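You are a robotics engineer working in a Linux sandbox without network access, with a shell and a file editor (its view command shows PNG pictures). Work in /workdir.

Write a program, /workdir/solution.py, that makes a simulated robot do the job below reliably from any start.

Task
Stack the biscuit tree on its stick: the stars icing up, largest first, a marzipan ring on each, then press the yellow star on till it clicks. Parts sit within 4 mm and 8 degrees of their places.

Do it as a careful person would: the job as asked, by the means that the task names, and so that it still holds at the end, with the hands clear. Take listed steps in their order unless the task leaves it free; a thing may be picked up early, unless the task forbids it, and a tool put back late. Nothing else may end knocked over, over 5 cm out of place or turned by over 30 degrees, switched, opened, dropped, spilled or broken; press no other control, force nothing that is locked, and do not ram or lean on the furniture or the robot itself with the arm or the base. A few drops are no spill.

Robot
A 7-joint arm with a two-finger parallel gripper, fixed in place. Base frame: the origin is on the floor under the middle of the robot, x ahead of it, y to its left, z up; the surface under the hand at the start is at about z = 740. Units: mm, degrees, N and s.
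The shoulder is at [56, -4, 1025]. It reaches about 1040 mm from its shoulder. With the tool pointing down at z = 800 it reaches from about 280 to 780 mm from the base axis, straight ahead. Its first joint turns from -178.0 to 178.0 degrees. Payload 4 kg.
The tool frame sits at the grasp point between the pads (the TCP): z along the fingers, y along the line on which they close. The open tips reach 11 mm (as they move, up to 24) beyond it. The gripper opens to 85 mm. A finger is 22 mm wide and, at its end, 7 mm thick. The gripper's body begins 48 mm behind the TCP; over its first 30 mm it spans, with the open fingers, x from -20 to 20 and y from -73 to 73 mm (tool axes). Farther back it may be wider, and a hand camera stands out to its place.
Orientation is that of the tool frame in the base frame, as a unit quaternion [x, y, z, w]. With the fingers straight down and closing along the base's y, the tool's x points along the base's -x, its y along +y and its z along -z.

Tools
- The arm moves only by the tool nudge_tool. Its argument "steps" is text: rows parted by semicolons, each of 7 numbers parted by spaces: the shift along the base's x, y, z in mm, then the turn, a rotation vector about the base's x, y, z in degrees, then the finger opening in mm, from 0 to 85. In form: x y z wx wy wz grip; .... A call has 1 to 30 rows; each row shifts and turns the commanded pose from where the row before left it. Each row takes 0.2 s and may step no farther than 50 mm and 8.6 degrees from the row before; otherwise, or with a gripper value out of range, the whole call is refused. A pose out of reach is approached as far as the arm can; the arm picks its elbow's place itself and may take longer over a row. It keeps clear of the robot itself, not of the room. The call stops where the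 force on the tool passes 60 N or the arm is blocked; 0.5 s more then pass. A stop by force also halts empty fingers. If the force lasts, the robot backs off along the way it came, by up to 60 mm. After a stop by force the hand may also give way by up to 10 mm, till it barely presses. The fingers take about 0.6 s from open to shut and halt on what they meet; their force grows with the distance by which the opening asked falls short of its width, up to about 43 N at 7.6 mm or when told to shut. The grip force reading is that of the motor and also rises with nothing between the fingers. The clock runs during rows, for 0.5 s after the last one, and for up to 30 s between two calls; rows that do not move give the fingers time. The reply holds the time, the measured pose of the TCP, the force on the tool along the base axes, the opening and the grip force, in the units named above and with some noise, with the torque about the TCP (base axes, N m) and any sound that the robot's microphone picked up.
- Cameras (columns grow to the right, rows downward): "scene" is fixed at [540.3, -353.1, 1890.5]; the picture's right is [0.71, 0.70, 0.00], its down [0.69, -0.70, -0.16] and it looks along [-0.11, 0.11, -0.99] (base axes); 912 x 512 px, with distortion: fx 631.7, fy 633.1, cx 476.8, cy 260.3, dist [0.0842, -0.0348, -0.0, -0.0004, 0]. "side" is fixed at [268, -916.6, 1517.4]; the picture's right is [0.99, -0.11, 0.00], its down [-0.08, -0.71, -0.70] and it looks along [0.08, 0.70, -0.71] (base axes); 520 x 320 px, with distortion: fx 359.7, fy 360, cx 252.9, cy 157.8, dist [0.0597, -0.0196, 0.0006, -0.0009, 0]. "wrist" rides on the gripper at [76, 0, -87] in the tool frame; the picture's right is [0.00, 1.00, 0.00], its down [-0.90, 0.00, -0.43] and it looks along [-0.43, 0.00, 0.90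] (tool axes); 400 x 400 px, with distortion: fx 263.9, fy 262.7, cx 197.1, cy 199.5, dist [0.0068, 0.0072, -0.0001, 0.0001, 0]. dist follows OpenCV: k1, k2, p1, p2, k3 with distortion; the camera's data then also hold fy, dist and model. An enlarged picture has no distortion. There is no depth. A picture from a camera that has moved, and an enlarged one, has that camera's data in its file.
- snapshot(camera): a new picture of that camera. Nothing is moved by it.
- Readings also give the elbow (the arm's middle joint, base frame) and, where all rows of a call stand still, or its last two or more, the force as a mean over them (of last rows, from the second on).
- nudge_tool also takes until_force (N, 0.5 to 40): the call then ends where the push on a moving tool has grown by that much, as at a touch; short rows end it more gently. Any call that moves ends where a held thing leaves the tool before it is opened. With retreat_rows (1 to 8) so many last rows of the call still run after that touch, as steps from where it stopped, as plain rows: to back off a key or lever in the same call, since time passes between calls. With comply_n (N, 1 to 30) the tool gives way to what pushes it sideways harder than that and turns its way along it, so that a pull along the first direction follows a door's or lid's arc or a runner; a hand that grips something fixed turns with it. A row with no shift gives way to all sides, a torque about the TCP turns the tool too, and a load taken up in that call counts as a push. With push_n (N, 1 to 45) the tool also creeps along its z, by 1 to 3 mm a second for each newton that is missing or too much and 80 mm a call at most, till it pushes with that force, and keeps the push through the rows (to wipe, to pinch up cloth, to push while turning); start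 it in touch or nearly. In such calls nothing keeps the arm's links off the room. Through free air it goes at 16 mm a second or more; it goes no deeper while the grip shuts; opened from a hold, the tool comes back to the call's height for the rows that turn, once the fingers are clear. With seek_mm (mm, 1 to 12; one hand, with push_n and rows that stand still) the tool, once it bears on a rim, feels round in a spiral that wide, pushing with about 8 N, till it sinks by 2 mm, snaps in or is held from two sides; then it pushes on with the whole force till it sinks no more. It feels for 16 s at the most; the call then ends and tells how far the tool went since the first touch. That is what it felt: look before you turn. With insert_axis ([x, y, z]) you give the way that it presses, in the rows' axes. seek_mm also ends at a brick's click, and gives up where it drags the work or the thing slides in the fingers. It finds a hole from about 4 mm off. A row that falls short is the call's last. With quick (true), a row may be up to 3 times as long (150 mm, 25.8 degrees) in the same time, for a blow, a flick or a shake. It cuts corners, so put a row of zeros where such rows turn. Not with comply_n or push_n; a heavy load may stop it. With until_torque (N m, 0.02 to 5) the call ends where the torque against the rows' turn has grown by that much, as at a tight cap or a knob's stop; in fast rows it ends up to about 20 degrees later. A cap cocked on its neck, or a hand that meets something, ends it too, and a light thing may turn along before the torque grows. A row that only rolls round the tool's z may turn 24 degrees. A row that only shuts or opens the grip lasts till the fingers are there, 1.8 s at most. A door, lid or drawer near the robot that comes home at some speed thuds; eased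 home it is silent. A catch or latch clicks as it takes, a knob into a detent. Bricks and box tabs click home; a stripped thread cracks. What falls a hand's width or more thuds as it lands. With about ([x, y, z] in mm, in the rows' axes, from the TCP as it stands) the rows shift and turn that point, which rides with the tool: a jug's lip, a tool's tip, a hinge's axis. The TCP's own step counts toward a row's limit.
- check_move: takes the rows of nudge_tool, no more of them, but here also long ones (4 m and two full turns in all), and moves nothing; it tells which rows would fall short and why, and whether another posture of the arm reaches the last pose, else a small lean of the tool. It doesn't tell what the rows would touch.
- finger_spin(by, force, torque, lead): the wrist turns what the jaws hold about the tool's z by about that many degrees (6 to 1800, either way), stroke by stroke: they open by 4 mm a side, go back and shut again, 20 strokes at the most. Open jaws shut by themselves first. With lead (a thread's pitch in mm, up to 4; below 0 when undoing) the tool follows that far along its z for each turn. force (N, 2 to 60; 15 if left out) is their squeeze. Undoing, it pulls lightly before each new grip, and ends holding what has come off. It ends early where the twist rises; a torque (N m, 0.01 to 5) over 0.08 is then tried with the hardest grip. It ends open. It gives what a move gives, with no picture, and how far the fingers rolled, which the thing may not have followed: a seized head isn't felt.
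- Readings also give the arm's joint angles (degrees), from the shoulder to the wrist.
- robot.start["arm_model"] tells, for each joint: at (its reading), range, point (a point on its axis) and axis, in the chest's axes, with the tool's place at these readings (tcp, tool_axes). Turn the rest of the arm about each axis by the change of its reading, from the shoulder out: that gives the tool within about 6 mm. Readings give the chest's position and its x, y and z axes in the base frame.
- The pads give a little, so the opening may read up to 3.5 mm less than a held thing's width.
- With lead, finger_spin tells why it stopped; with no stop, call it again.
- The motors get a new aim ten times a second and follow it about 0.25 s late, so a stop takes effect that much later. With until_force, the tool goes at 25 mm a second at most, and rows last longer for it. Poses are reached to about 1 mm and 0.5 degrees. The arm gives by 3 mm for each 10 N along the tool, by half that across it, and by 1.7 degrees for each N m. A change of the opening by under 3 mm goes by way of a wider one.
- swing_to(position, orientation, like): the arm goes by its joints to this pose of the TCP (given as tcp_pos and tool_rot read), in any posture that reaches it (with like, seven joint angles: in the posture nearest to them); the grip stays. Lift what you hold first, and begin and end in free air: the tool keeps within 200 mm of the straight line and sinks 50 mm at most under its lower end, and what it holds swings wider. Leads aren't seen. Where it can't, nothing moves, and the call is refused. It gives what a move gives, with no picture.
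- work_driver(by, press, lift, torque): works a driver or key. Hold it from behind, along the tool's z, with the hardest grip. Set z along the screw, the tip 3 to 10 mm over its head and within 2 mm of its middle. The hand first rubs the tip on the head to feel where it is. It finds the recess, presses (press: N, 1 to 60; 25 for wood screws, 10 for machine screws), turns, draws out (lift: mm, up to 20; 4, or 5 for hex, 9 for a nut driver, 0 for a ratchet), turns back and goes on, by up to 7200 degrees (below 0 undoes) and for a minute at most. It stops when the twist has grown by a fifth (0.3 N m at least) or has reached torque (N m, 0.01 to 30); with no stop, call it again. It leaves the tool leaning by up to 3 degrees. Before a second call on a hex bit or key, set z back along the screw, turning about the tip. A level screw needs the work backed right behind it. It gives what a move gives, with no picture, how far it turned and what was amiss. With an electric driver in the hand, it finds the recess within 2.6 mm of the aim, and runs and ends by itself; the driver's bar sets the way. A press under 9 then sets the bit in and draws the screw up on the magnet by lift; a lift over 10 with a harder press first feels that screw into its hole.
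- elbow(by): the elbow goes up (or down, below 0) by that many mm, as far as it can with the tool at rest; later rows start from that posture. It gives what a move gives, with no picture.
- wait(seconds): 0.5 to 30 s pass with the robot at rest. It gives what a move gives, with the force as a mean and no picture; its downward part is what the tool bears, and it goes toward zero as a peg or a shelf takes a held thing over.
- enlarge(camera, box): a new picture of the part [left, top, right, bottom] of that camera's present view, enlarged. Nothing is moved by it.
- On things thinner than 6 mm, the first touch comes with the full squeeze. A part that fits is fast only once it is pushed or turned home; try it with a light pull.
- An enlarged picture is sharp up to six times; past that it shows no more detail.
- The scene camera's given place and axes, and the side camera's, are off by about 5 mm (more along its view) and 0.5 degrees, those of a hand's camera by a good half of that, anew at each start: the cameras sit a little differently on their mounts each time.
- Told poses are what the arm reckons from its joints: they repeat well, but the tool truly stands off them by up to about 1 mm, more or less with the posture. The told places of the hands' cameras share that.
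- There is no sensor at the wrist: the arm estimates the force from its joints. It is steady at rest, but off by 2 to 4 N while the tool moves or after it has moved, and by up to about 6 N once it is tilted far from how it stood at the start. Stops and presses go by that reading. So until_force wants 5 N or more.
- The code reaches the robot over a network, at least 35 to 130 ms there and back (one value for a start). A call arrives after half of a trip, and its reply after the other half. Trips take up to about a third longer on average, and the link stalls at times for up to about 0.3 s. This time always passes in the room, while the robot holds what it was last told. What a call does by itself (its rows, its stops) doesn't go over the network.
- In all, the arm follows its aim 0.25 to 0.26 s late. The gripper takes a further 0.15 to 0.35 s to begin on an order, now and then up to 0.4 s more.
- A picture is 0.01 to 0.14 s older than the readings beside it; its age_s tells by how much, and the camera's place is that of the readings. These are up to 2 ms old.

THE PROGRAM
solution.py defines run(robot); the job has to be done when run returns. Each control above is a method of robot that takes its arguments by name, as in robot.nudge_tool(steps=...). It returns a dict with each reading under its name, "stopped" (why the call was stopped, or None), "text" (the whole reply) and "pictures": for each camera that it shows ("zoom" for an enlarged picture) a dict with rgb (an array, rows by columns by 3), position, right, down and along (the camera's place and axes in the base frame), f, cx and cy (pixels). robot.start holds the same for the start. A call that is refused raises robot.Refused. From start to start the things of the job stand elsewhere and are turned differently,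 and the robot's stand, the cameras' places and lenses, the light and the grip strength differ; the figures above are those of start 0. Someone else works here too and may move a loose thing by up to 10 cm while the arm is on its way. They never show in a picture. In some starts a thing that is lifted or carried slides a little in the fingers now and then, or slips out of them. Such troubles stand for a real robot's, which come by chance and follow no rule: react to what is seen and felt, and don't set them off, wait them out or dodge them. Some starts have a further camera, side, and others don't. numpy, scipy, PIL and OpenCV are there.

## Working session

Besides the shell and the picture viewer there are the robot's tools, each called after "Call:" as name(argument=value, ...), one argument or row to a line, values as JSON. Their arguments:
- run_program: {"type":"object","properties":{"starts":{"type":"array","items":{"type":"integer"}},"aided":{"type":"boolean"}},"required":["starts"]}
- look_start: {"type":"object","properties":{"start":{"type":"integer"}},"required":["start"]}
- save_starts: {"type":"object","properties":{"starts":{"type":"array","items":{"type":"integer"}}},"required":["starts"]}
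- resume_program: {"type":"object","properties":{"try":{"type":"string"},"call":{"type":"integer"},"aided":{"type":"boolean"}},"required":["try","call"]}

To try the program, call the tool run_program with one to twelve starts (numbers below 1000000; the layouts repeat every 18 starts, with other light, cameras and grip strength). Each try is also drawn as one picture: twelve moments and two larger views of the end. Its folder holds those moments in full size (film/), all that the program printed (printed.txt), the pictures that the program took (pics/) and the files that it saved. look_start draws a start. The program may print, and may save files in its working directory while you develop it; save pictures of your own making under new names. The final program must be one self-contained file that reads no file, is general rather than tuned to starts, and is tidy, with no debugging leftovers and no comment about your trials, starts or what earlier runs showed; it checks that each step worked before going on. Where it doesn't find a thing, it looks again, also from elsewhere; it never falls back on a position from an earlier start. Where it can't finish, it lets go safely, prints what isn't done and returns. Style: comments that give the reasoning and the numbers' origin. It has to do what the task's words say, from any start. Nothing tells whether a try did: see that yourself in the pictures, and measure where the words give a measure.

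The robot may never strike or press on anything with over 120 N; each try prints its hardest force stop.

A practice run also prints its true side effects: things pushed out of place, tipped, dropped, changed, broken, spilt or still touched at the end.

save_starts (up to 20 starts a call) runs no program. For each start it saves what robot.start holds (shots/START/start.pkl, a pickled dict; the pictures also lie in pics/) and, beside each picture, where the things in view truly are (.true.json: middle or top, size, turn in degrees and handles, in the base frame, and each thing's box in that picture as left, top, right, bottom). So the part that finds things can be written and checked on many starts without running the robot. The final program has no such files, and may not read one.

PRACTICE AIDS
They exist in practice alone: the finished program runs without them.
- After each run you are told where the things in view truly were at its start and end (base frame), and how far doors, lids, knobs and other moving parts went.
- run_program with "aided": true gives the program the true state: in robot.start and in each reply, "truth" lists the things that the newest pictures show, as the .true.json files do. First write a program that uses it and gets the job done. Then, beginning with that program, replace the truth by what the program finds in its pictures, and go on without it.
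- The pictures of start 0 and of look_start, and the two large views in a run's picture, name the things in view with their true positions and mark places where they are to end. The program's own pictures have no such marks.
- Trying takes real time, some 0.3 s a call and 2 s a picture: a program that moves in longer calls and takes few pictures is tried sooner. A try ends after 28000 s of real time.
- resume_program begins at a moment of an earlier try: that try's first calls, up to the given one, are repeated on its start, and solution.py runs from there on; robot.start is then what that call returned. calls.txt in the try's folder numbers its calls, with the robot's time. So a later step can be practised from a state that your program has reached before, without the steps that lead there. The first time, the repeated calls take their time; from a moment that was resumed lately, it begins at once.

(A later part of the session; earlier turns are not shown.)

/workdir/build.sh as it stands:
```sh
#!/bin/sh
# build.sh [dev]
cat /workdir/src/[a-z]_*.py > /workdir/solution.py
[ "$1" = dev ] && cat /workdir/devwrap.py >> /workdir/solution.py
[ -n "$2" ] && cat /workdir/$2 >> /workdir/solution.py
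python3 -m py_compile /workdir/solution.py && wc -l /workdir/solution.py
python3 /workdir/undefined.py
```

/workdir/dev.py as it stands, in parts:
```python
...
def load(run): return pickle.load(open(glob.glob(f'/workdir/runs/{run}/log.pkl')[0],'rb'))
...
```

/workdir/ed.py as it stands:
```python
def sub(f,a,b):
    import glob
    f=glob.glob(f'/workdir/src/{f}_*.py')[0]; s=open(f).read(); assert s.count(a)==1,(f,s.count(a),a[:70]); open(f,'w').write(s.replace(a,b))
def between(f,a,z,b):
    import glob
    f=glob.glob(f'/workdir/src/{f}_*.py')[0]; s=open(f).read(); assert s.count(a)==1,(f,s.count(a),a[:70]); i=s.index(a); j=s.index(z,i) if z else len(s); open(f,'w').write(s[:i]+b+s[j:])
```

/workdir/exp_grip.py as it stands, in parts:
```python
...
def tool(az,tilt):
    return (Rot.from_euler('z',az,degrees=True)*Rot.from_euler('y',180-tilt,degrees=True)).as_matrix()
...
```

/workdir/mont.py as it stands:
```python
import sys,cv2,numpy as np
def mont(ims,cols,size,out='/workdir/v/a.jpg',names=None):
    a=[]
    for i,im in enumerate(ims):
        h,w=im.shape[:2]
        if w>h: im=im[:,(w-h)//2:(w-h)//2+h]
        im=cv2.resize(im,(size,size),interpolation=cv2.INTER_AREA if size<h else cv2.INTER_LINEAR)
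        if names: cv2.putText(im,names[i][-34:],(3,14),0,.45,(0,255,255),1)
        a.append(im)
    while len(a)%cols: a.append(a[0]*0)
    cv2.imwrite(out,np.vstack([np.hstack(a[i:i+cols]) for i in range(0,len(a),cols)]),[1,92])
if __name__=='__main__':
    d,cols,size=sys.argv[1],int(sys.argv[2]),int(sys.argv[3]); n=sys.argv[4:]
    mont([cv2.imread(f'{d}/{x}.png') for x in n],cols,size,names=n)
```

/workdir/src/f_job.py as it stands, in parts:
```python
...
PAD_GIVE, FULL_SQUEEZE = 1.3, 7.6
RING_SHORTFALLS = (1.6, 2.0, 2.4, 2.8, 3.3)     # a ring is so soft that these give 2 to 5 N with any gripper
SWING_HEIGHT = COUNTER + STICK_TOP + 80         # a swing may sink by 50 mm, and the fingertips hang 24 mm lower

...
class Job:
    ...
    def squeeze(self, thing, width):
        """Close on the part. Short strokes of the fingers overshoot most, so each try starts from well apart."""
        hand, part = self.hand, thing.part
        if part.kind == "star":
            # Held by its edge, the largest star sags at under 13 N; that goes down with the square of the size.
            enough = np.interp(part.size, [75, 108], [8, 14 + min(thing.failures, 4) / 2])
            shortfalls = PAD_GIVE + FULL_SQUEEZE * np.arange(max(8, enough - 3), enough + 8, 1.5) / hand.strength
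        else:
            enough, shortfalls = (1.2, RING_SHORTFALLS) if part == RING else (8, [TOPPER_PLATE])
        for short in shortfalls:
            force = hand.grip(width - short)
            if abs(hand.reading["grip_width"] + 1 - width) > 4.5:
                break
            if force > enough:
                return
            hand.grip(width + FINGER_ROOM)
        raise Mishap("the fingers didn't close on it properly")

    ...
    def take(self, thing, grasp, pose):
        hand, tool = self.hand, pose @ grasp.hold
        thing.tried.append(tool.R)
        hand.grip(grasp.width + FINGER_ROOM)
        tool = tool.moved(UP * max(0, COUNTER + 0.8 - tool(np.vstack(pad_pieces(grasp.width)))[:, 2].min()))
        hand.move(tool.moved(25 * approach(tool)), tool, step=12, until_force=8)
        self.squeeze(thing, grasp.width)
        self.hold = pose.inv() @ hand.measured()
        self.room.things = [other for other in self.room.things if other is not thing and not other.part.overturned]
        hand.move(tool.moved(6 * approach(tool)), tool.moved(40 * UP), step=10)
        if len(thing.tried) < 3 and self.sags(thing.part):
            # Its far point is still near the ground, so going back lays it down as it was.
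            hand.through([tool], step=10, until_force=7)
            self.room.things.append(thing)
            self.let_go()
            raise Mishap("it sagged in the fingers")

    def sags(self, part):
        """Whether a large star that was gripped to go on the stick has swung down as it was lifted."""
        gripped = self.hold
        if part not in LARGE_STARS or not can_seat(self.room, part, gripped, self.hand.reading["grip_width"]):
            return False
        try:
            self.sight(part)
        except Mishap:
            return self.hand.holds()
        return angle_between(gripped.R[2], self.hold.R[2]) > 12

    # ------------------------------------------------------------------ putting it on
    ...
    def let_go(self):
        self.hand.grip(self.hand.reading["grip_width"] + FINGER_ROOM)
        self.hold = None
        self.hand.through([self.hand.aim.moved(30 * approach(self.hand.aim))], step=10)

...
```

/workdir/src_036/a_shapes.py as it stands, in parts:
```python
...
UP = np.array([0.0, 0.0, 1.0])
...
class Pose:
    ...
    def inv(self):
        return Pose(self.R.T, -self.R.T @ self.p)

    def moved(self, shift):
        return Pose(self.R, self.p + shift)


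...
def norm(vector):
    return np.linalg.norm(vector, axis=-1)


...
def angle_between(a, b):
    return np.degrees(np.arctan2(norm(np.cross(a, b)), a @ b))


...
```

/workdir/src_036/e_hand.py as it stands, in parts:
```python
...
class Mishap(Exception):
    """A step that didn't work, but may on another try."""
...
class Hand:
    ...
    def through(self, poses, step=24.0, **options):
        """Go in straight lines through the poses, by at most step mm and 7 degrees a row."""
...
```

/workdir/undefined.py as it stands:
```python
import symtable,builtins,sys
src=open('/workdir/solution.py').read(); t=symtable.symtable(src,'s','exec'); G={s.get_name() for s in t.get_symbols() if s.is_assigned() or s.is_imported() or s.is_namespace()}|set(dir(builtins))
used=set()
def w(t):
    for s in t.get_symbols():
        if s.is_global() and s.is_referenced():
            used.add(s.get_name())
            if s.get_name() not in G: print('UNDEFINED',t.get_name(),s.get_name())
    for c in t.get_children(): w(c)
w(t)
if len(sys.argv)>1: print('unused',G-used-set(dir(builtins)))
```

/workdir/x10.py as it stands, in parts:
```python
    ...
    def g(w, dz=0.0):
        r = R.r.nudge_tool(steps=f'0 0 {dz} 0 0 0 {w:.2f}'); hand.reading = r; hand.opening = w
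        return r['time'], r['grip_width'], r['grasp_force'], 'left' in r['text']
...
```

```bash
cd /workdir && python3 - <<'E'
import pickle,glob,numpy as np
for f in sorted(glob.glob('runs/041_*/g.pkl')):
    st,res=pickle.load(open(f,'rb')); print(f,round(st)); L={}
    for r in res:
        if r[1]=='after': continue
        n,t,s,a,m,w0,seq=r
        ev=any(x[2]>12 or x[3] for x in seq)
        if t<9 or t>27: L.setdefault(n,[]).append('%s%d:%.1f/%.1f%s'%({22.85:'a',22.7:'B',22.55:'c'}[a],s,seq[-1][1],(seq[-1][2]+seq[-2][2])/2,'!'*ev))
    for n in L: print('  ',' '.join(L[n]))
E
```

```text
runs/041_start109/g.pkl 40
   a30:23.4/0.7 B7:23.1/2.2 a12:23.1/1.1 B7:23.4/0.8 B30:23.1/2.0 a12:23.1/0.9 B5:23.1/2.0 B5:23.1/1.1 a7:23.4/0.8 B5:23.1/0.4 B7:22.8/1.8
   a12:23.4/1.1 c12:22.8/0.1!
   B5:23.4/2.5 B7:23.1/3.3 c12:23.1/3.8 a12:23.4/1.5 B30:23.4/2.9 a7:23.4/1.6 a12:23.4/2.4 a5:23.4/1.1 a30:23.4/3.0
   c7:23.1/2.5 a5:23.1/2.3 a5:23.4/1.3 c5:23.1/1.5 a7:23.4/0.9 a12:23.4/0.3 c12:23.1/1.8 B12:23.1/1.2 B5:23.1/2.5 a12:23.1/0.6 a30:23.1/0.6
   c30:22.8/2.2 c30:22.8/1.1 c7:23.1/0.6 a5:22.8/0.8 B12:23.1/0.6 c12:22.8/0.1 B30:22.8/0.0 c12:22.8/0.2 c12:22.8/0.1 a12:22.8/0.1 c7:22.8/0.1
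   c7:23.1/3.4 B12:23.4/1.6 B30:23.1/3.1 c5:23.4/1.5 B30:23.1/2.6 B7:23.4/1.4 c5:23.1/2.5 a5:23.4/1.1 B12:23.1/2.5 B5:23.1/2.0 a12:23.4/1.1
   B30:23.4/0.7 c5:23.1/1.6 a12:23.1/1.0 c5:23.1/1.6 a30:23.1/1.1 a7:23.1/0.2 c5:22.8/1.0 c7:23.1/0.2 a12:23.1/0.1 a5:22.8/0.1 a30:22.8/0.1
runs/041_start110/g.pkl 42
   B7:23.2/3.4 c7:23.2/3.8 a7:23.5/1.6 B7:23.5/2.2 B12:23.2/3.1 B30:23.5/1.6 B7:23.5/2.5 B30:23.5/0.8 B5:25.2/1.4 B12:22.4/0.1 c7:22.4/0.1
   B5:23.2/0.9 c5:22.7/2.5 c12:23.2/1.1 B7:23.2/0.3 c5:22.7/1.6 B7:23.2/0.8 c12:22.7/2.2 B5:22.7/1.9 B5:23.2/0.8 c5:23.2/0.1 a30:23.2/0.1
   c5:22.7/1.0 c30:22.7/0.8 a5:22.7/0.4 c12:22.7/0.0 a7:23.2/0.1 c7:23.2/0.1 B7:23.2/0.0 B5:23.2/0.1 B12:23.2/0.0 c30:22.7/0.1 a5:22.7/0.1
   c5:23.2/1.9 c7:23.2/1.1 a12:23.2/0.2 c12:22.7/2.2 a5:23.2/1.3 B30:23.2/0.4 B5:22.7/1.2 c30:23.2/1.1 B7:23.2/0.1 B5:23.2/0.0 B30:23.2/0.1
   a12:22.4/0.0 c30:22.4/0.1 a30:22.4/0.0 B30:22.4/0.1 B5:22.4/0.1 a7:22.4/0.1 B30:22.4/0.2 a7:22.4/0.1 a12:22.4/0.2 B12:22.4/0.1 B7:22.4/0.1
   c12:22.7/1.3 a5:22.7/0.9 B12:22.7/0.3 a5:22.7/0.1 a5:22.7/0.1 a5:22.7/0.1 a5:22.7/0.2 a7:22.7/0.0 c30:22.7/0.1 B5:22.7/0.1 c12:22.7/0.0
   a7:23.2/3.0 a12:23.5/1.0 B5:23.5/1.9 B7:23.2/3.3 c5:23.5/2.6 B5:23.5/1.9 B30:23.2/2.5 a12:23.5/1.5 c5:23.2/2.6
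runs/041_start23/g.pkl 44
   a5:23.6/0.8 B5:23.2/1.5 c7:23.2/3.6 B7:23.2/1.4 c12:23.2/3.0 a7:23.6/0.9 a30:23.2/2.2 c12:23.2/3.0 a30:23.2/1.6 B12:23.6/1.1 a30:23.2/2.4
   c7:22.8/1.1 c7:23.2/0.9 a7:23.2/0.1 a5:23.2/0.0 B12:23.2/0.1 B12:23.2/0.1 B7:23.2/0.1 a30:23.2/0.1 B7:23.2/0.1 B12:22.8/0.0 c7:22.8/0.1
   B12:23.2/0.1 B5:23.2/0.0 B12:23.2/0.1 c7:23.2/0.1 a5:22.8/0.7 c30:22.8/0.5 B7:22.8/0.1 c7:22.8/0.1 c30:22.8/0.1 c5:22.8/0.1 c12:22.8/0.1
   c30:23.2/2.7 B5:23.2/0.9 c12:23.2/3.0 a7:23.2/1.4 a12:23.6/1.0 c7:23.2/1.2 a30:23.6/0.6 c5:23.2/1.9 a12:23.2/1.4 B30:23.2/0.3 c30:22.8/2.2
   B30:23.2/2.5 c5:23.2/1.2 B12:23.2/2.5 a12:23.2/1.3 c5:23.2/2.4 c30:23.2/1.2 a7:23.6/0.7 a5:23.6/0.2 c30:23.2/1.6 B7:22.8/0.1 B30:22.8/0.2
   c7:23.2/2.6 a12:23.6/1.3 B5:23.6/2.4 a12:23.6/0.8 a5:23.6/1.6 B5:23.2/2.3 c30:23.2/3.2 a7:23.6/1.1 B30:23.2/2.5 c5:23.2/2.7 a7:23.6/1.6
   B12:23.2/2.1 B12:23.2/1.1 a7:23.6/0.8 c12:23.2/2.1 a7:23.2/1.1 c12:23.2/2.8 a5:23.2/1.1 a7:23.6/0.8 a5:23.2/2.0 a5:23.6/0.5 B7:23.2/2.1
runs/041_start47/g.pkl 22
   B30:22.7/0.2 a5:22.7/0.1 B12:22.7/0.1 c7:22.7/0.0 a7:22.7/0.1 c7:22.7/0.0 a12:22.7/0.1 a5:22.7/0.0 B7:22.7/0.1 a30:22.7/0.0 a12:22.7/0.1
   B12:23.5/2.0 a7:23.5/2.1 a5:23.5/0.9 c12:23.5/1.9! B5:23.5/2.6 a7:24.1/1.0 a30:23.5/1.6 a30:23.5/1.8 B7:23.5/2.0 c5:23.5/2.4 B5:23.5/2.0
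   B7:23.5/1.4 B7:23.5/1.6 c30:23.5/2.2 a12:24.1/1.2 a30:23.5/1.6 c30:23.5/11.1! B7:23.5/1.6 B30:23.2/1.6 a7:23.5/0.8 B7:23.5/1.2 a30:23.5/1.4
   B30:23.5/0.9 B7:23.2/1.5 a5:23.5/0.5 B5:23.2/2.0 c12:23.2/2.0 c7:23.2/2.0 a5:23.2/0.7 B5:23.5/0.3 B7:23.2/1.4 B30:23.2/1.6 a5:23.5/0.7
   a7:23.5/0.8 B5:23.5/1.6 B30:23.2/1.6 a7:23.5/1.0 c7:23.2/2.0! c12:23.2/1.8 a30:23.5/1.4 c5:23.2/1.2 B12:23.2/1.6 a30:23.5/0.9 a5:23.5/0.3
   a5:23.5/0.4 B5:23.2/1.1 a30:23.5/0.5 B7:23.2/1.4 B12:23.2/1.6 a7:23.5/0.6 a5:23.2/1.1 c12:23.2/1.8 c7:23.2/1.8 B7:23.2/1.2 c7:23.2/1.9
```

```bash
cd /workdir && cat > ro.py <<'E'
import re,glob,numpy as np,sys
R=[]
for f in sorted(glob.glob(f'runs/{sys.argv[1]}/dev.txt')):
    cur=None; rec=None; Fs=[]
    for l in open(f):
        m=re.search(r'plan (\w+) (\S+) cost',l)
        if m: cur=m[1]; nsq=0; pw=0
        m=re.search(r'#(\d+) .* g (\S+) (\S+) ',l)
        if m:
            Fs.append(float(m[3])); w=float(m[2])
            if cur: nsq+= 27<pw<37 and w<26; pw=w
        if re.search(r'#\d+ take ',l) and cur=='ring': rec=dict(f=f[5:-8],F=np.median(Fs[-3:]),miss=0,slip=0,other=0,n=nsq); R.append(rec)
        elif rec:
            if 'sinks False' in l: rec['miss']+=1
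            if 'PRINT' in l: rec['slip' if 'slipped' in l or 'left the tool' in l else 'other']+=1; rec['why']=l[:130].strip()
            if re.search(r'#\d+ add ',l): rec=None
for lo,hi in ((0,1.0),(1.0,1.4),(1.4,1.8),(1.8,2.3),(2.3,3),(3,9)):
    A=[r for r in R if lo<=r['F']<hi]
    print(lo,hi,len(A),'miss',sum(r['miss'] for r in A),'slip',sum(r['slip'] for r in A),'other',sum(r['other'] for r in A))
print(np.bincount([r['n'] for r in R]))
if '-v' in sys.argv:
  for r in R:
    if 'why' in r: print(r['f'],r['F'],r['why'])
E
python3 ro.py '03[2367]_*' -v
```

```text
0 1.0 1 miss 0 slip 0 other 0
1.0 1.4 24 miss 0 slip 0 other 0
1.4 1.8 62 miss 1 slip 0 other 1
1.8 2.3 58 miss 4 slip 0 other 4
2.3 3 73 miss 0 slip 0 other 0
3 9 31 miss 0 slip 0 other 1
[  0 182  58   6   2   1]
032_start35 2.0 277 #189 PRINT ring 2: it is held so that it can't go down the stick
032_start35 2.0 327 #221 PRINT ring 2: it is held so that it can't go down the stick
032_start35 2.1 839 #601 PRINT ring 6: it is held so that it can't go down the stick
036_start105 1.5 632 #491 PRINT ring 5: it is held so that it can't go down the stick
037_start110 4.2 859 #644 PRINT ring 7: it is held so that it can't go down the stick
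037_start113 1.8 303 #229 PRINT ring 2: it is held so that it can't go down the stick
```

```bash
cd /workdir && python3 - <<'E'
from ed import *
sub('f',"""RING_SHORTFALLS = (1.6, 2.0, 2.4, 2.8, 3.3)     # a ring is so soft that these give 2 to 5 N with any gripper
""","""# Fingers that a soft thing halts a millimetre short of their order may press on at full force. A ring needs
# only 1 N, so it gets strokes that begin at a bare touch and grow by a tenth each.
RING_SHORTFALLS = np.geomspace(1.2, 3.2, 11)
""")
sub('f',"(1.2, RING_SHORTFALLS)","(0.9, RING_SHORTFALLS)")
E
grep -n -m1 "take " runs/037_start108/dev.txt | cut -c1-100; awk '/plan star 108/ && !s {s=1} s && n<45 {print; n++}' runs/037_start108/dev.txt | grep -v " lag " | cut -c1-230
```

```text
48:   90 #50       lag [-0.55 -0.18 -0.48] take move
   64 #36 plan star 108 cost 0.6 lean 20 width 57 q[  14.   56.    0.   64.    0.   56. -139.]
   64 #37    . nudge [675.0, 158.2, 929.1] F [-0.1, 0.3, -1.3] g 85.2 0.1 [ 26  48  34  62 -33  73 -63] 
   72 #38    . nudge [677.0, 155.5, 899.6] F [1.2, -0.9, -0.2] g 85.2 0.2 [  33   54   46   59  -38   77 -119] 
   76 #39    . nudge [677.2, 155.1, 835.0] F [0.1, 0.1, -0.5] g 85.2 0.1 [  33   58   46   64  -41   70 -116] 
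   77 #40 reach_for 19_reach_for_0 green n2 m1.00 p[693.7 187.9 758.5] d[-0.1  0.1 -0.5] tilt17.6
   77 #41    . nudge [677.0, 154.9, 835.0] F [0.2, 0.3, -0.3] g 68.4 0.0 [  33   58   46   64  -41   70 -116] 
   78 #42    . nudge [676.9, 154.9, 834.9] F [0.3, 0.2, -0.4] g 68.4 0.0 [  33   58   46   64  -41   70 -116] 
   79 #43    . nudge [676.7, 155.7, 789.1] F [0.4, 0.0, -0.8] g 68.4 0.0 [  34   61   44   67  -43   64 -114] 
   82 #44    . nudge [676.8, 155.7, 789.2] F [0.5, -0.2, -1.1] g 56.9 13.6 [  34   61   44   67  -43   64 -114] 
   83 #45    . nudge [676.8, 155.7, 789.2] F [0.5, -0.2, -1.0] g 56.9 13.7 [  34   61   44   67  -43   64 -114] 
   84 #46    . nudge [676.8, 155.7, 789.2] F [0.6, -0.4, -1.2] g 68.0 0.1 [  34   61   44   67  -43   64 -114] 
   85 #47    . nudge [676.8, 155.7, 789.2] F [0.5, -0.4, -1.2] g 68.0 0.1 [  34   61   44   67  -43   64 -114] 
   86 #48    . nudge [676.8, 155.8, 789.3] F [0.5, -0.5, -1.0] g 56.9 14.9 [  34   61   44   67  -43   64 -114] 
   87 #49    . nudge [676.8, 155.8, 789.3] F [0.4, -0.4, -1.2] g 56.9 14.6 [  34   61   44   67  -43   64 -114] 
   88 #50    . nudge [677.5, 155.5, 829.8] F [-0.4, -0.1, -2.1] g 56.9 15.0 [  34   58   45   65  -41   68 -115] 
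   90 #51 sight 20_sight_0 green n1 m0.92 p[698.  191.8 801.8] d[3.4 4.  2.6] tilt14.7
   90 #51 take 20_sight_0 green n1 m0.92 p[698.  191.8 801.8] d[3.4 4.  2.6] tilt14.7
   90 #52 follow_stand [ 581.2 -171.3  927.5] 21_follow_stand_0 red n1 m0.65 p[ 581.3 -171.2  739.5] d[0.1 0.1 0. ] tilt0.0
   90 #53    . nudge [557.2, -211.8, 992.6] F [-0.2, 0.8, 0.1] g 56.9 14.5 [ -9  36  44  76 -42  81 -71] 
   96 #54 sight 22_sight_0 green n6 m0.87 p[ 582.2 -169.   951.4] d[ 4.9  8.1 -0.9] tilt26.3
   96 #55    . nudge [557.6, -211.9, 992.8] F [0.3, 0.0, 0.7] g 56.4 0.1 [ -9  36  44  76 -42  82 -72] !! heard: crash stopped in row 1: the held thing left the tool; the commanded pose is now the measured one
   98 #55 MISHAP over_tip a move was cut short (stopped in row 1: the held thing left the tool; the commanded pose is now the measured one) | 22_sight_0 green n6 m0.87 p[ 582.2 -169.   951.4] d[ 4.9  8.1 -0.9] tilt26.3 stick n2 m0
   98 #55 PRINT the 108 mm star: a move was cut short (stopped in row 1: the held thing left the tool; the commanded pose is now the measured one)
   98 #56 MISHAP sight it slipped out of the fingers | 23_sight_0 green n1 m0.27 p[ 582.8 -168.2  955.1] d[0.3 0.3 3.9] tilt32.8
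   98 #57    . nudge [557.7, -211.5, 992.4] F [-0.4, 0.2, 0.3] g 67.2 0.2 [ -9  36  44  76 -42  82 -72] 
   99 #58    . nudge [557.7, -211.5, 992.4] F [-0.4, 0.2, 0.4] g 67.2 0.0 [ -9  36  44  76 -42  82 -72] 
  100 #59    . nudge [556.7, -211.8, 1023.4] F [0.3, -0.6, -1.5] g 67.2 0.0 [ -9  35  44  73 -40  86 -74] 
  101 #59 free_hand True
  101 #60 follow_stand [ 581.2 -171.3  927.5] 24_follow_stand_0 red n1 m0.64 p[ 581.4 -171.3  739.5] d[0.2 0.  0. ] tilt0.0
  101 #61    . nudge [530.4, -258.8, 990.4] F [0.3, 0.1, 0.9] g 85.2 0.0 [-19  39  40  72 -42  88 -60] 
  103 #62 sees_seated False 25_sees_seated_0 green n6 m0.05 p[ 579.5 -170.5  765. ] d[-1.6  0.8  0.5] tilt2.7
  103 #63 follow_stand [ 581.2 -171.3  927.5] 26_follow_stand_0 red n1 m0.64 p[ 581.3 -171.3  739.5] d[ 0.2 -0.   0. ] tilt0.0
  103 #64    . nudge [592.7, -84.3, 985.9] F [-0.6, 0.1, -1.1] g 85.2 0.0 [ 5 37  9 68 12 80 67] 
  110 #65    . nudge [598.0, -71.2, 990.0] F [-0.1, 0.3, -1.5] g 85.2 0.1 [ 7 37  7 68 16 80 75] 
  111 #66 sees_seated False 27_sees_seated_0 green n6 m0.04 p[ 577.8 -171.1  765.2] d[-3.4  0.2  0.7] tilt1.1
  111 #67    . nudge [598.0, -70.5, 1007.8] F [0.0, 0.5, -1.6] g 85.2 0.1 [ 7 36  7 66 16 83 76] 
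  112 #68    . swing [300.2, -264.6, 1047.9] F [0.1, -0.3, -1.4] g 85.2 0.1 [-44   7   5  98   0  74   7] 
  117 #69 take_stock 2 boards 0 clutter s68[ 464 -515]1.0 s88[ 596 -459]1.0 s48[ 757 -198]1.0 s78[684 -53]1.0 s58[869 -67]1.0 t41[ 651 -265]1.0 r24[ 341 -269]0.9 r24[ 562 -265]1.0 r24[ 373 -211]0.9 r24[ 322 -126]0.9 r24[ 479 -122]
  117 #69 add False
  117 #70    . swing [299.8, -265.0, 1047.9] F [0.0, -0.2, -1.1] g 85.2 0.0 [-44   7   5  98   0  74   7] 
  120 #71 take_stock 2 boards 0 clutter s68[ 464 -515]1.0 s88[ 596 -459]1.0 s48[ 757 -198]1.0 s78[684 -53]1.0 s58[869 -67]1.0 t41[ 651 -263]1.0 r24[ 341 -269]0.9 r24[ 562 -265]1.0 r24[ 373 -211]0.9 r24[ 322 -126]0.9 r24[ 479 -122]
```

```bash
cd /workdir && python3 dev.py 037_start108 2 500 19 20 22 23 | cut -c1-200; grep "#55 MISHAP" runs/037_start108/dev.txt | cut -c150-400; grep -h "heard: crash" runs/03[2367]_*/dev.txt | wc -l; grep "heard: crash" runs/03[2367]_*/dev.txt | cut -c1-120
```

```text
t_0 green n6 m0.87 p[ 582.2 -169.   951.4] d[ 4.9  8.1 -0.9] tilt26.3 stick n2 m0.83 p[ 580.9 -172.   927.3] d[-0.2 -0.7 -0.2] tilt0.0
3
runs/033_start39/dev.txt:  258 #201    . nudge [615.6, -144.4, 947.0] F [0.5, 0.6, 0.4] g 48.1 0.1 [-30  41  -9  69 -15 
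runs/033_start47/dev.txt:  113 #78    . nudge [592.3, -139.2, 797.1] F [0.6, -0.8, -0.7] g 51.2 0.1 [-20  53 -29  83  50
runs/037_start108/dev.txt:   96 #55    . nudge [557.6, -211.9, 992.8] F [0.3, 0.0, 0.7] g 56.4 0.1 [ -9  36  44  76 -42 
```

View /workdir/v/a.jpg

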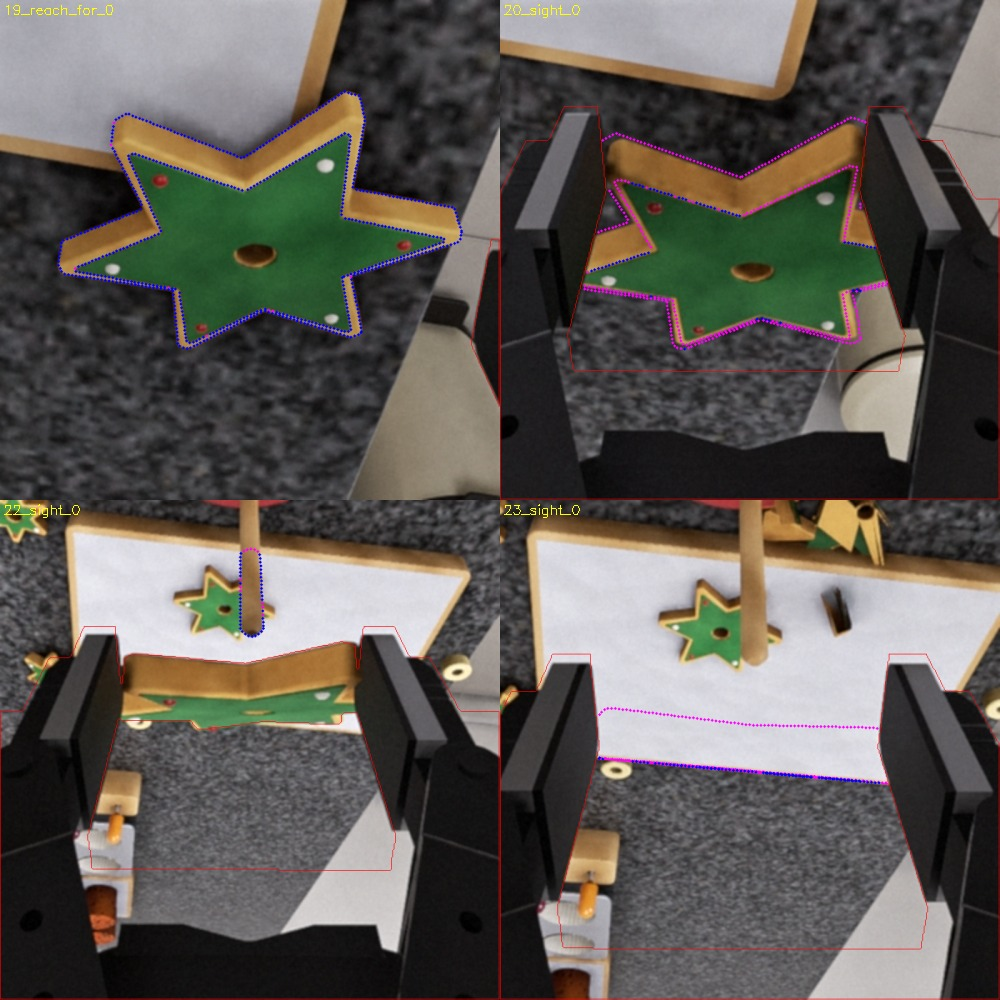

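```bash
cd /workdir && cat > sg.py <<'E'
import re,glob,numpy as np,sys
V=lambda s:np.array([float(x) for x in s.split()])
R=[]
for f in sorted(glob.glob(f'runs/{sys.argv[1]}/dev.txt')):
    cur=None; rec=None
    for l in open(f):
        m=re.search(r'plan (\w+) (\S+) cost (\S+) lean (\S+) width (\S+)',l)
        if m: cur=(m[1],float(m[2]),m[4]); nsq=0; pF=0; rec=None; W=float(m[5]); pw=0
        m=re.search(r'#(\d+) +\. \w+ \[(.*?)\] .* g (\S+) (\S+) ',l)
        if m:
            tcp=V(m[2].replace(',',' ')); F=float(m[4]); w=float(m[3])
            if cur: nsq+= W+7<pw<W+14 and w<W+3; pw=w
        m=re.search(r'#\d+ (reach_for|take|sight) \S+ green n\d+ m(\S+) p\[(.*?)\] d\[(.*?)\] tilt(\S+)',l)
        if m and cur and cur[0]=='star' and cur[1]>=float(sys.argv[2]):
            if m[1]=='reach_for': t0=float(m[5])
            elif m[1]=='take' and 'sight' in l:
                p=V(m[3]); u=(p-tcp)*[1,1,0]; u/=np.linalg.norm(u); d=V(m[4])
                rec=dict(f=f[5:-8],size=cur[1],lean=cur[2],n=nsq,F=F,t0=t0,out=d@u,dz=d[2],t1=float(m[5]),later=[]); R.append(rec)
            elif m[1]=='sight' and rec and len(rec['later'])<4: rec['later'].append(float(m[5]))
for r in sorted(R,key=lambda r:(-r['size'],-r['out'])): print('%(f)s s%(size)d lean %(lean)s n%(n)d F%(F).1f t0 %(t0).1f out %(out).1f dz %(dz).1f t1 %(t1).1f'%r,r['later'])
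E
python3 sg.py '03[2367]_*' 108; python3 sg.py '03[2367]_*' 98 | grep s98 | head -12; grep -n LARGE_STARS src/a_shapes.py
```

```text
037_start108 s108 lean 20 n2 F15.0 t0 17.6 out 5.2 dz 2.6 t1 14.7 [26.3]
037_start113 s108 lean 45 n2 F14.6 t0 15.3 out 1.5 dz 0.9 t1 15.1 [0.1, 0.2, 0.2, 0.2]
036_start101 s108 lean 20 n5 F15.2 t0 0.0 out 1.0 dz 0.3 t1 0.1 [0.4, 0.3, 0.3, 0.3]
037_start114 s108 lean 20 n6 F17.2 t0 0.1 out 0.9 dz 0.3 t1 0.1 [0.3, 0.2, 0.2, 0.2]
036_start105 s108 lean 20 n5 F15.9 t0 0.2 out 0.9 dz 0.6 t1 0.1 [0.3, 2.6, 0.4, 0.4]
032_start24 s108 lean 20 n5 F15.6 t0 0.2 out 0.8 dz 0.3 t1 0.3 [0.3, 0.4, 0.2, 0.2]
033_start52 s108 lean 20 n2 F16.2 t0 0.0 out 0.8 dz 0.8 t1 0.0 [0.1, 0.1, 0.1, 0.1]
032_start23 s108 lean 45 n5 F16.4 t0 14.7 out 0.7 dz 0.2 t1 14.7 [0.2, 0.2, 0.2, 0.2]
032_start19 s108 lean 20 n4 F16.0 t0 0.1 out 0.7 dz 0.6 t1 0.1 [0.3, 0.2, 0.2, 0.2]
033_start39 s108 lean 20 n5 F17.2 t0 0.1 out 0.6 dz 1.0 t1 0.1 [0.2, 0.1, 3.5, 0.1]
033_start47 s108 lean 20 n2 F17.2 t0 0.0 out 0.6 dz 0.3 t1 0.1 [0.3, 0.2, 0.3, 0.3]
032_start27 s108 lean 20 n5 F15.7 t0 0.1 out 0.6 dz 0.3 t1 0.0 [0.2, 0.1, 0.2, 0.2]
032_start31 s108 lean 20 n5 F15.6 t0 0.1 out 0.6 dz 0.3 t1 0.2 [0.2, 0.1, 0.0, 0.0]
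033_start44 s108 lean 20 n3 F16.2 t0 0.1 out 0.6 dz 0.0 t1 0.1 [5.4, 0.4, 0.3, 0.4]
033_start38 s108 lean 20 n5 F20.6 t0 0.1 out 0.5 dz 0.3 t1 0.0 [0.3, 0.3, 0.3, 0.3]
037_start112 s108 lean 25 n4 F14.1 t0 14.9 out 0.5 dz -0.2 t1 14.7 [0.3, 0.3, 0.3, 0.4]
036_start106 s108 lean 20 n3 F16.6 t0 0.1 out 0.5 dz 0.0 t1 0.1 [0.1, 0.2, 0.2, 0.2]
036_start47 s108 lean 20 n2 F16.8 t0 0.0 out 0.5 dz 0.5 t1 0.1 [0.3, 0.2, 0.3, 0.3]
037_start111 s108 lean 20 n4 F16.0 t0 0.1 out 0.5 dz 0.2 t1 0.2 [0.2, 0.2, 0.2, 0.3]
032_start35 s108 lean 20 n1 F15.6 t0 16.9 out 0.5 dz 0.6 t1 16.5 [0.1, 0.2, 0.2, 0.2]
033_start40 s108 lean 20 n4 F15.1 t0 14.6 out 0.5 dz 0.6 t1 14.4 [0.3, 0.5, 0.4, 0.4]
032_start30 s108 lean 20 n3 F15.8 t0 0.1 out 0.4 dz 0.3 t1 0.0 [0.2, 0.2, 0.2, 0.2]
032_start33 s108 lean 20 n5 F15.0 t0 0.3 out 0.4 dz 0.0 t1 0.2 [0.1, 0.1, 0.1, 0.1]
036_start104 s108 lean 20 n2 F15.4 t0 0.1 out 0.4 dz 0.3 t1 0.2 [0.1, 0.1, 0.2, 0.2]
036_start102 s108 lean 20 n5 F14.0 t0 0.3 out 0.4 dz 0.3 t1 0.2 [0.3, 0.2, 0.1, 0.1]
036_start103 s108 lean 20 n3 F15.7 t0 0.2 out 0.3 dz 0.2 t1 0.1 [0.2, 0.3, 0.2, 0.2]
036_start39 s108 lean 20 n5 F17.1 t0 0.4 out 0.3 dz -0.2 t1 0.3 [0.1, 0.2, 0.1, 0.0]
037_start116 s108 lean 20 n3 F15.7 t0 0.1 out 0.2 dz 0.4 t1 0.1 [0.1, 0.2, 0.2, 0.2]
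033_start50 s108 lean 20 n4 F18.0 t0 0.2 out 0.2 dz -0.0 t1 0.1 [0.2, 0.2, 0.2, 0.2]
037_start115 s108 lean 20 n3 F15.6 t0 14.3 out 0.2 dz 0.6 t1 14.3 [0.1, 0.2, 0.1, 0.2]
037_start107 s108 lean 20 n2 F14.5 t0 14.3 out 0.1 dz 0.2 t1 14.2 [0.2, 0.2, 0.2, 0.2]
037_start109 s108 lean 20 n1 F15.4 t0 0.2 out 0.1 dz 0.2 t1 0.2 [0.1, 0.1, 0.2, 0.2]
033_start39 s108 lean 20 n5 F17.1 t0 0.3 out 0.1 dz 0.2 t1 0.2 [0.3, 0.3, 5.6, 0.1]
037_start110 s108 lean 20 n2 F14.6 t0 0.2 out 0.1 dz -0.3 t1 0.2 [5.5, 0.1, 0.2, 0.2]
033_start39 s108 lean 20 n5 F16.5 t0 0.0 out 0.0 dz 0.4 t1 0.3 [0.6, 0.2]
037_start118 s108 lean 20 n1 F14.7 t0 0.3 out -0.0 dz 0.6 t1 0.3 [0.3, 0.4, 0.4, 0.3]
033_start36 s108 lean 20 n1 F15.5 t0 17.7 out -0.0 dz -0.0 t1 17.6 [0.5, 0.3, 1.4, 0.1]
033_start46 s108 lean 20 n3 F16.8 t0 0.3 out -0.1 dz 0.1 t1 0.3 [0.2, 0.2, 0.2, 0.2]
037_start117 s108 lean 20 n1 F15.0 t0 0.1 out -0.1 dz -0.1 t1 0.4 [0.2, 0.1, 0.3, 0.2]
033_start43 s108 lean 20 n2 F16.2 t0 14.3 out -0.2 dz 0.3 t1 14.1 [0.1, 0.2, 0.1, 0.1]
032_start24 s98 lean 20 n3 F13.7 t0 0.1 out 0.9 dz 1.1 t1 0.1 [6.0, 5.7, 0.3, 0.2]
032_start27 s98 lean 20 n4 F14.7 t0 0.1 out 0.7 dz 0.0 t1 0.2 [0.2, 0.2, 0.1, 0.2]
032_start23 s98 lean 20 n5 F12.7 t0 0.1 out 0.7 dz 0.2 t1 0.1 [0.3, 0.2, 0.2, 0.2]
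037_start112 s98 lean 20 n6 F16.4 t0 0.2 out 0.6 dz 0.3 t1 0.1 [0.1, 0.1, 0.1, 0.1]
037_start116 s98 lean 20 n1 F12.2 t0 0.2 out 0.5 dz 0.6 t1 0.3 [0.1, 0.1, 0.1, 0.1]
036_start102 s98 lean 20 n5 F14.0 t0 0.2 out 0.5 dz 0.2 t1 0.3 [0.2, 0.2, 0.2, 0.2]
037_start117 s98 lean 20 n1 F14.8 t0 0.1 out 0.5 dz 0.4 t1 0.1 [3.3, 0.1, 0.1, 0.1]
037_start115 s98 lean 20 n4 F16.2 t0 0.0 out 0.5 dz 0.2 t1 0.1 [0.1, 0.1, 0.1, 0.1]
037_start107 s98 lean 20 n4 F15.1 t0 0.2 out 0.4 dz 0.2 t1 0.1 [0.2, 0.1, 0.1, 0.1]
037_start114 s98 lean 20 n4 F12.9 t0 0.3 out 0.4 dz -0.1 t1 0.1 [0.2, 0.2, 0.2, 0.2]
037_start109 s98 lean 20 n1 F12.1 t0 0.3 out 0.4 dz -0.1 t1 0.1 [0.0, 0.1, 0.1, 0.1]
032_start33 s98 lean 20 n4 F14.6 t0 13.1 out 0.4 dz 0.9 t1 12.9 [0.2, 0.2, 0.2, 0.3]
43:LARGE_STARS = STARS[:4]                         # too wide for the fingers, so they are held by their edge
```

```bash
cd /workdir && python3 - <<'E'
from ed import *
sub('f','''        if len(thing.tried) < 3 and self.sags(thing.part):
            # Its far point is still near the ground, so going back lays it down as it was.
            hand.through([tool], step=10, until_force=7)
            self.room.things.append(thing)
            self.let_go()
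            raise Mishap("it sagged in the fingers")

    def sags(self, part):
        """Whether a large star that was gripped to go on the stick has swung down as it was lifted."""
''','''        if len(thing.tried) < 4 and self.gives_way(thing.part):
            # Its far point is still near the ground, so going back lays it down as it was.
            hand.through([tool.moved(3 * UP)], step=10, until_force=7)
            self.room.things.append(thing)
            self.let_go()
            raise Mishap("it gave way in the fingers")

    def gives_way(self, part):
        """Whether a large star that was gripped to go on the stick has swung down or slid as it was lifted.

        The pads have only a few millimetres of its points, so one that has slid would drop out on the way."""
''')
sub('f','''        return angle_between(gripped.R[2], self.hold.R[2]) > 12
''','''        change = gripped @ self.hold.inv()
        return angle_between(change.R[:, 2], UP) > 12 or norm(change.p[:2]) > 3
''')
E
tail -5 runs/037_start113/dev.txt | cut -c1-200; tail -3 runs/037_start113/calls.txt; ls runs/037_start113; cat runs/037_start113/printed.txt; free -m; cat /sys/fs/cgroup/memory.max /sys/fs/cgroup/memory.peak /sys/fs/cgroup/memory.events 2>/dev/null; dmesg 2>/dev/null | tail -5; ls -la runs/037_start112/log.pkl; df -h /workdir | tail -1
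```

```text
  756 #586    . nudge [635.0, -172.0, 948.0] F [1.3, 0.1, -0.4] g 59.3 0.1 [ 4 43 17 68 15 68 93] 
  757 #587 sees_seated True 190_sees_seated_12 green n6 m0.77 p[ 634.8 -172.7  895.1] d[-0.1  0.4 -1.9] tilt0.6
  757 #587 add True
  757 #588    . nudge [635.3, -172.3, 1007.4] F [0.8, 0.2, 0.4] g 59.3 0.0 [ 4 40 16 62 15 76 96] 
  759 #589    . swing [509.7, -328.0, 1007.3] F [0.7, 0.1, -0.5] g 59.3 0.0 [-51  34  -1  71 -26  76  97] 
588 758.8 s nudge_tool
589 762.0 s swing_to
590 762.0 s snapshot
calls.txt
dev.txt
film
film.png
pics
printed.txt
solution.py
               total        used        free      shared  buff/cache   available
Mem:            3984         355        3403          13         478        3628
Swap:              0           0           0
-rw-r--r-- 1 agent agent 137412469 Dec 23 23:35 runs/037_start112/log.pkl
/dev/vda        252G   16G   66G  19% /
```

```bash
cd /workdir && cat src/c_finding.py
```

```text
# ---------------------------------------------------------------------------------------------- finding things
class Thing:
    """A loose part and where it was last seen. To the hand it is an upright cylinder to keep out of."""

    def __init__(self, part, p, top, strength):
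        self.part, self.p, self.top, self.strength = part, p, top, strength
        self.checked, self.awkward, self.failures = False, False, 0
        self.tried = []                          # how the tool was turned each time that it went for the thing


def level_grid(centre, half, cell):
    steps = np.arange(-half, half + cell / 2, cell)
    return np.dstack([*np.meshgrid(steps, steps), np.zeros((len(steps),) * 2)]) + centre


def top_down(view, image, grid):
    """An image laid on a level grid; 0 where the picture doesn't show the grid, or only at a glancing angle."""
    uv = view.project(grid)
    return sample(image, uv) * (view.shows(uv) & (unit(view.camera.p - grid)[..., 2] > 0.62))


def extent(view, pixels, z):
    """A patch laid on the level z: its middle, area, the variances and axes of its filled outline, and that outline."""
    corner = pixels.min(0) - 1
    mask = np.zeros((pixels.max(0) - corner + 2)[::-1], np.uint8)
    mask[tuple((pixels - corner).T[::-1])] = 1
    mask = cv2.resize(mask, None, fx=3, fy=3, interpolation=cv2.INTER_NEAREST)
    contour = max(cv2.findContours(mask, cv2.RETR_EXTERNAL, cv2.CHAIN_APPROX_NONE)[0], key=len)[:, 0]
    points = view.on_level((contour - 1) / 3 + corner, z)
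    origin = points.mean(0)
    m = cv2.moments((points - origin)[:, :2].astype(np.float32))
    area = max(m["m00"], 1e-6)
    variances, axes = np.linalg.eigh(np.array([[m["mu20"], m["mu11"]], [m["mu11"], m["mu02"]]]) / area)
    return origin + [m["m10"] / area, m["m01"] / area, 0], area, np.maximum(variances, 1e-6), axes, points


def nearest_star(size):
    return min(STARS, key=lambda star: abs(star.size - size))


def off_boards(boards, points):
    """How far places are outside the nearest board's edge; below 0 on a board."""
    gaps = [(np.abs(board.inv()(points)[..., :2]) - BOARD[:2] / 2).max(-1) for board in boards]
    return np.min(gaps + [np.full(np.shape(points)[:-1], 1e3)], axis=0)


def icing_patches(view, boards):
    """The green patches that the picture shows whole: their pixels, middle and the size of their star."""
    green = view.colour("green") > 0.5
    solid = cv2.morphologyEx(green.astype(np.uint8), cv2.MORPH_OPEN, np.ones((2, 2)))
    hidden = cv2.dilate(view.hidden, disc(5))
    for pixels in view.blobs(green & (cv2.dilate(solid, disc(5)) > 0)):
        if view.shows(pixels).all() and not view.lookup(hidden, pixels).any():
            raised = off_boards(boards, view.on_level(pixels, COUNTER + 28)).min() < 0
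            p, area, variances, _, _ = extent(view, pixels, COUNTER + STAR_THICK + BOARD[2] * raised)
            # The icing's standard deviation along its longest axis tells the size; blur takes 0.7 px off it.
            deviation = np.sqrt(variances[1]) + 0.7 / view.scale(p)
            size = np.interp(deviation, [0, 7.4, 9.2, 11.4, 13.4, 19.1, 38], [10, 48, 58, 68, 78, 108, 208])
            if 38 < size < 122 and area > 150:
                yield pixels, p, size


def spots(evidence, grid, least, radius=11):
    """Places on a map of 2 mm cells where a patch stands out, and how strongly. By default it is as large as a ring."""
    r = norm(level_grid(0, 2 * round(radius), 2)) / radius
    core, around = r <= 1, (r > 1.45) & (r <= 2)
    score = cv2.filter2D(evidence, -1, core / core.sum() - around / around.sum())
    peaks = (score > least) & (score == cv2.dilate(score, disc(21)))
    return zip(grid[peaks], score[peaks])


def sightings(view, boards, missing=None):
    """The loose parts that a wide picture shows. A star that is missing may have fallen on its icing."""
    found = [(nearest_star(size), p, 1.0) for _, p, size in icing_patches(view, boards)]
    grid = level_grid(view.on_level(view.size / 2, COUNTER + 15), 760, 2)
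    bright = ramp(view.rgb[..., 0], 50, 80).astype(np.float32)
    green, yellow, cream, crust = (top_down(view, view.colour(c) * (1 if c == "green" else bright), grid)
                                   for c in ("green", "yellow", "cream", "crust"))
    # Where icing blurs into biscuit, or yellow into grey, the mixture looks like another material.
    free = cv2.dilate(cv2.erode((green > 0.5).astype(np.uint8), disc(3)), disc(9)) == 0
    toppers = sorted(spots(yellow * free, grid, 0.18), key=lambda spot: -spot[1])       # from above it is a thin plate
    found += [(TOPPER, p, min(0.4 + strength, 1)) for i, (p, strength) in enumerate(toppers)
              if all(norm(p - other) > 45 for other, _ in toppers[:i])]
    icing = grid[~free][::7]
    for p, strength in spots(cream * free, grid, 0.45):
        if all(norm(p - other) > 30 for other, _ in toppers):
            found.append((RING, p, strength / 2 if (norm(icing - p) < 14).any() else strength))   # or a star's side
    if missing in STARS:
        found += [(missing._replace(overturned=True), p, strength)
                  for p, strength in spots(crust * free, grid, 0.5, 0.3 * missing.size)]
    things = []
    for part, p, strength in found:
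        if norm(p[:2]) > REACH or unit(view.camera.p - p)[2] < 0.62:
            continue
        edge = off_boards(boards, p)
        floor = COUNTER + BOARD[2] * (edge < 0)
        p = view.on_level(view.project(p), floor + (part.height if part.kind == "star" else part.height / 2))
        top = floor + (RING_SIZE if part == RING else part.height)                  # a ring may stand on its rim
        if part.kind == "star" and -5 < edge < part.size / 2 + 5:
            top = COUNTER + 46                                                      # a star may lean on the board
        things.append(Thing(part, np.r_[p[:2], floor + part.height / 2], top, strength))
    return things


def find_stand(view):
    """The red patch that is as large and as round as the stand's base."""
    for pixels in sorted(view.blobs(view.colour("red") > 0.5), key=len, reverse=True)[:6]:
        points = view.on_level(pixels, COUNTER + BASE_HEIGHT)[:, :2].astype(np.float32)
        centre, radius = cv2.minEnclosingCircle(points)
        if abs(radius - BASE_RADIUS) < 10 and cv2.contourArea(cv2.convexHull(points)) > 0.8 * np.pi * radius ** 2:
            return np.array([*centre, COUNTER])
    return None


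def find_tip(view, tip, cov, length):
    """The stick's tip, within 14 mm of where it is thought to be, and the pixels of its outline; or None twice."""
    stick, best = stick_shape(length), (0.5, None, None)
    # Beside the wooden rim of a board it is hard to find by colour, so it is also tried where it should be.
    for search in (0, 14):
        found = fit(view, stick, Pose(p=tip), cov, search, slack=3.5)
        points, _, edges, ok = find_edges(view, stick, found.pose, 3)
        below = -found.pose.inv()(points)[:, 2]
        if found.match > best[0] and ok[below < 3].sum() > max(2, (below < 3).sum() / 2):
            best = found.match + 0.03, found, edges[ok & (below < length - 1)]
    return best[1:]


def fit_board(view, board, span):
    """Shift a board by up to span mm to where its wooden rim is most yellow against its paper.

    Returns the pose and the share of the rim that was seen to be so."""
    s = np.linspace(-0.9, 0.9, 24)
    lines = [np.vstack([np.c_[s * x, s * 0 + k * y, s * 0] for k in (1, -1)] +
                       [np.c_[s * 0 + k * x, s * y, s * 0] for k in (1, -1)]) + BOARD[2] * UP
             for x, y in (BOARD[:2] / 2 - BOARD_RIM / 2, BOARD[:2] / 2 - BOARD_RIM - 3.5)]
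    for span in (span, span / 3, span / 9):
        shifts = level_grid(0, span, span / 4).reshape(-1, 3)
        poses = [Pose(rz(yaw) @ board.R, board.p + shift) for yaw in np.linspace(-1, 1, 5) * span / 5 for shift in shifts]
        rim, paper = (view.project(np.array([pose(line) for pose in poses])) for line in lines)
        step = (sample(view.yellowness, rim) - sample(view.yellowness, paper)) * view.shows(rim)
        step = np.clip(step, 0, 0.6) * ramp(sample(view.rgb, paper)[..., 2] / (sample(view.rgb, rim)[..., 2] + 1), 1, 1.2)
        # What the picture doesn't show stays as it was.
        best = np.argmax(step.mean(1) - [4e-4 * norm(pose(lines[0]) - board(lines[0])).mean() for pose in poses])
        board = poses[best]
    return board, (step[best] > 0.08).mean()


def find_boards(view, around):
    """Boards are found by their wooden rims on a map of 4 mm cells."""
    grid, patch = level_grid([*around[:2], COUNTER + BOARD[2]], 640, 4), level_grid(0, 200, 4)
    wood = top_down(view, view.colour("wood"), grid)
    best, best_yaw = np.zeros_like(wood), np.zeros_like(wood)
    for yaw in range(0, 180, 2):
        edge = off_boards([Pose(rz(yaw))], patch) + BOARD_RIM / 2
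        rim, beside = np.abs(edge) < 4, (np.abs(edge) > 8) & (np.abs(edge) < 18)
        score = cv2.filter2D(wood, -1, rim / rim.sum() - beside / beside.sum())
        best_yaw[score > best], best = yaw, np.maximum(best, score)
    boards = []
    while best.max() > 0.15:
        i = np.unravel_index(best.argmax(), best.shape)
        board, share = fit_board(view, Pose(rz(best_yaw[i]), grid[i] - BOARD[2] * UP), 8)
        if share > 0.5:
            boards.append(board)
        best[norm(grid - grid[i]) < BOARD[1]] = 0
    return boards


def find_clutter(view, stand):
    """Places, 20 mm apart, on warm-coloured things that are larger than any part and smaller than the floor."""
    grid = level_grid(stand + 30 * UP, 760, 4)
    warm = top_down(view, ((view.yellowness + view.redness > 0.42) & (view.redness > 0.08)).astype(np.float32), grid)
    warm = (warm > 0.5) & (norm((grid - stand)[..., :2]) > BASE_RADIUS + 20)
    _, labels, stats, _ = cv2.connectedComponentsWithStats(cv2.morphologyEx(warm.astype(np.uint8), cv2.MORPH_OPEN, disc(7)))
    area = stats[:, cv2.CC_STAT_AREA][labels[::5, ::5]] * 16
    return grid[::5, ::5][(area > 2500) & (area < 20000)]


# ---------------------------------------------------------------------------------------------- measuring a part
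def lowest(part, pose):
    return min(pose(piece)[:, 2].min() for _, pieces in shape_of(part) for piece in pieces)


def resting(view, part, R, p, floor):
    """The pose, seen in the same direction as p, in which a part that is turned by R rests on a level."""
    return Pose(R, view.on_level(view.project(p), floor - lowest(part, Pose(R))))


def star_guesses(view, p, boards, floor):
    """The star nearest to p. Its icing's foreshortening gives its slant, but not which end is up."""
    for pixels, middle, size in sorted(icing_patches(view, boards), key=lambda patch: norm(patch[1] - p))[:1]:
        size *= (view.camera.p[2] - floor - STAR_THICK) / (view.camera.p[2] - middle[2])
        sight = unit(view.camera.p - middle)
        across = tipping(UP, sight)
        outline_seen = ((extent(view, pixels, middle[2])[4] - middle) @ across)[:, :2]
        m = cv2.moments(outline_seen.astype(np.float32))
        variances, axes = np.linalg.eigh([[m["mu20"], m["mu11"]], [m["mu11"], m["mu02"]]])
        slant = np.degrees(np.arccos(np.sqrt(variances[0] / variances[1])))
        normals = [turn(across[:, :2] @ axes[:, 1] * angle) @ sight for angle in (slant, -slant)]
        for normal in [UP] + normals:
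            plane = tipping(UP, normal)
            x, y = np.linalg.solve((across.T @ plane)[:2, :2], outline_seen.T)
            R = plane @ rz(np.degrees(np.angle(((x + 1j * y) ** 6).sum())) / 6)
            for part in {nearest_star(size - 2.5), nearest_star(size + 2.5)}:
                yield part, resting(view, part, R, middle - normal * STAR_THICK / 2, floor)


def guesses(view, thing, boards, floor):
    """The ways in which a thing may be lying on a level, as (part, pose): the usual ones, and the others."""
    part = thing.part
    if part in STARS:
        return [list(star_guesses(view, thing.p, boards, floor))]
    if part == RING:
        usual, other = [np.eye(3)], [rz(yaw) @ rx(90) for yaw in range(0, 180, 20)]
        other += [rz(yaw) @ rx(45) for yaw in range(0, 360, 45)]
    elif part == TOPPER:
        usual = [rz(yaw) for yaw in range(0, 180, 20)]
        other = [rz(yaw) @ rx(99.5) @ rz(roll) for yaw in range(0, 360, 20) for roll in (7, -7)]   # on socket and points
    else:
        usual = [rz(yaw) for yaw in range(0, 60, 12)]
        other = [rz(side) @ rx(22) @ rz(-side) @ R for side in range(0, 360, 45) for R in usual]
    return [[(part, resting(view, part, R, thing.p, floor)) for R in group] for group in (usual, other)]


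def measure(view, thing, room):
    """Which part a thing is and how it lies, from an enlarged picture: (part, Fit), or None if nothing fits."""
    best = None
    for floor in room.floors(view, thing.p):
        for group in guesses(view, thing, room.boards, floor):
            for part, guess in group:
                slant, height = (8, 5) if part.kind == "star" else (1.5 if part == TOPPER or guess.R[2, 2] > 0.99 else 6, 2)
                found = fit(view, shape_of(part), guess, spread([15, 15, height], [slant, slant, 15]), 18)
                # A star of the wrong size fits as well, but 30 mm or more above or below where it could lie.
                highest = max(floor, COUNTER + BOARD[2] * (off_boards(room.boards, found.pose.p) < 8))
                grounded = max(COUNTER, floor - 22) - 14 < lowest(part, found.pose) < highest + 14
                loose = part._replace(overturned=False) in TREE[room.stacked:] and norm((found.pose.p - room.tip)[:2]) > 12
                if grounded and loose and found.match > (best[1].match if best else 0.45):
                    best = part, found
            if best and best[1].match > 0.75:
                return best
    return best
```

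```bash
cd /workdir && ./build.sh dev && rm -f runs/03[23]_*/log.pkl
```

```text
1889 /workdir/solution.py
```

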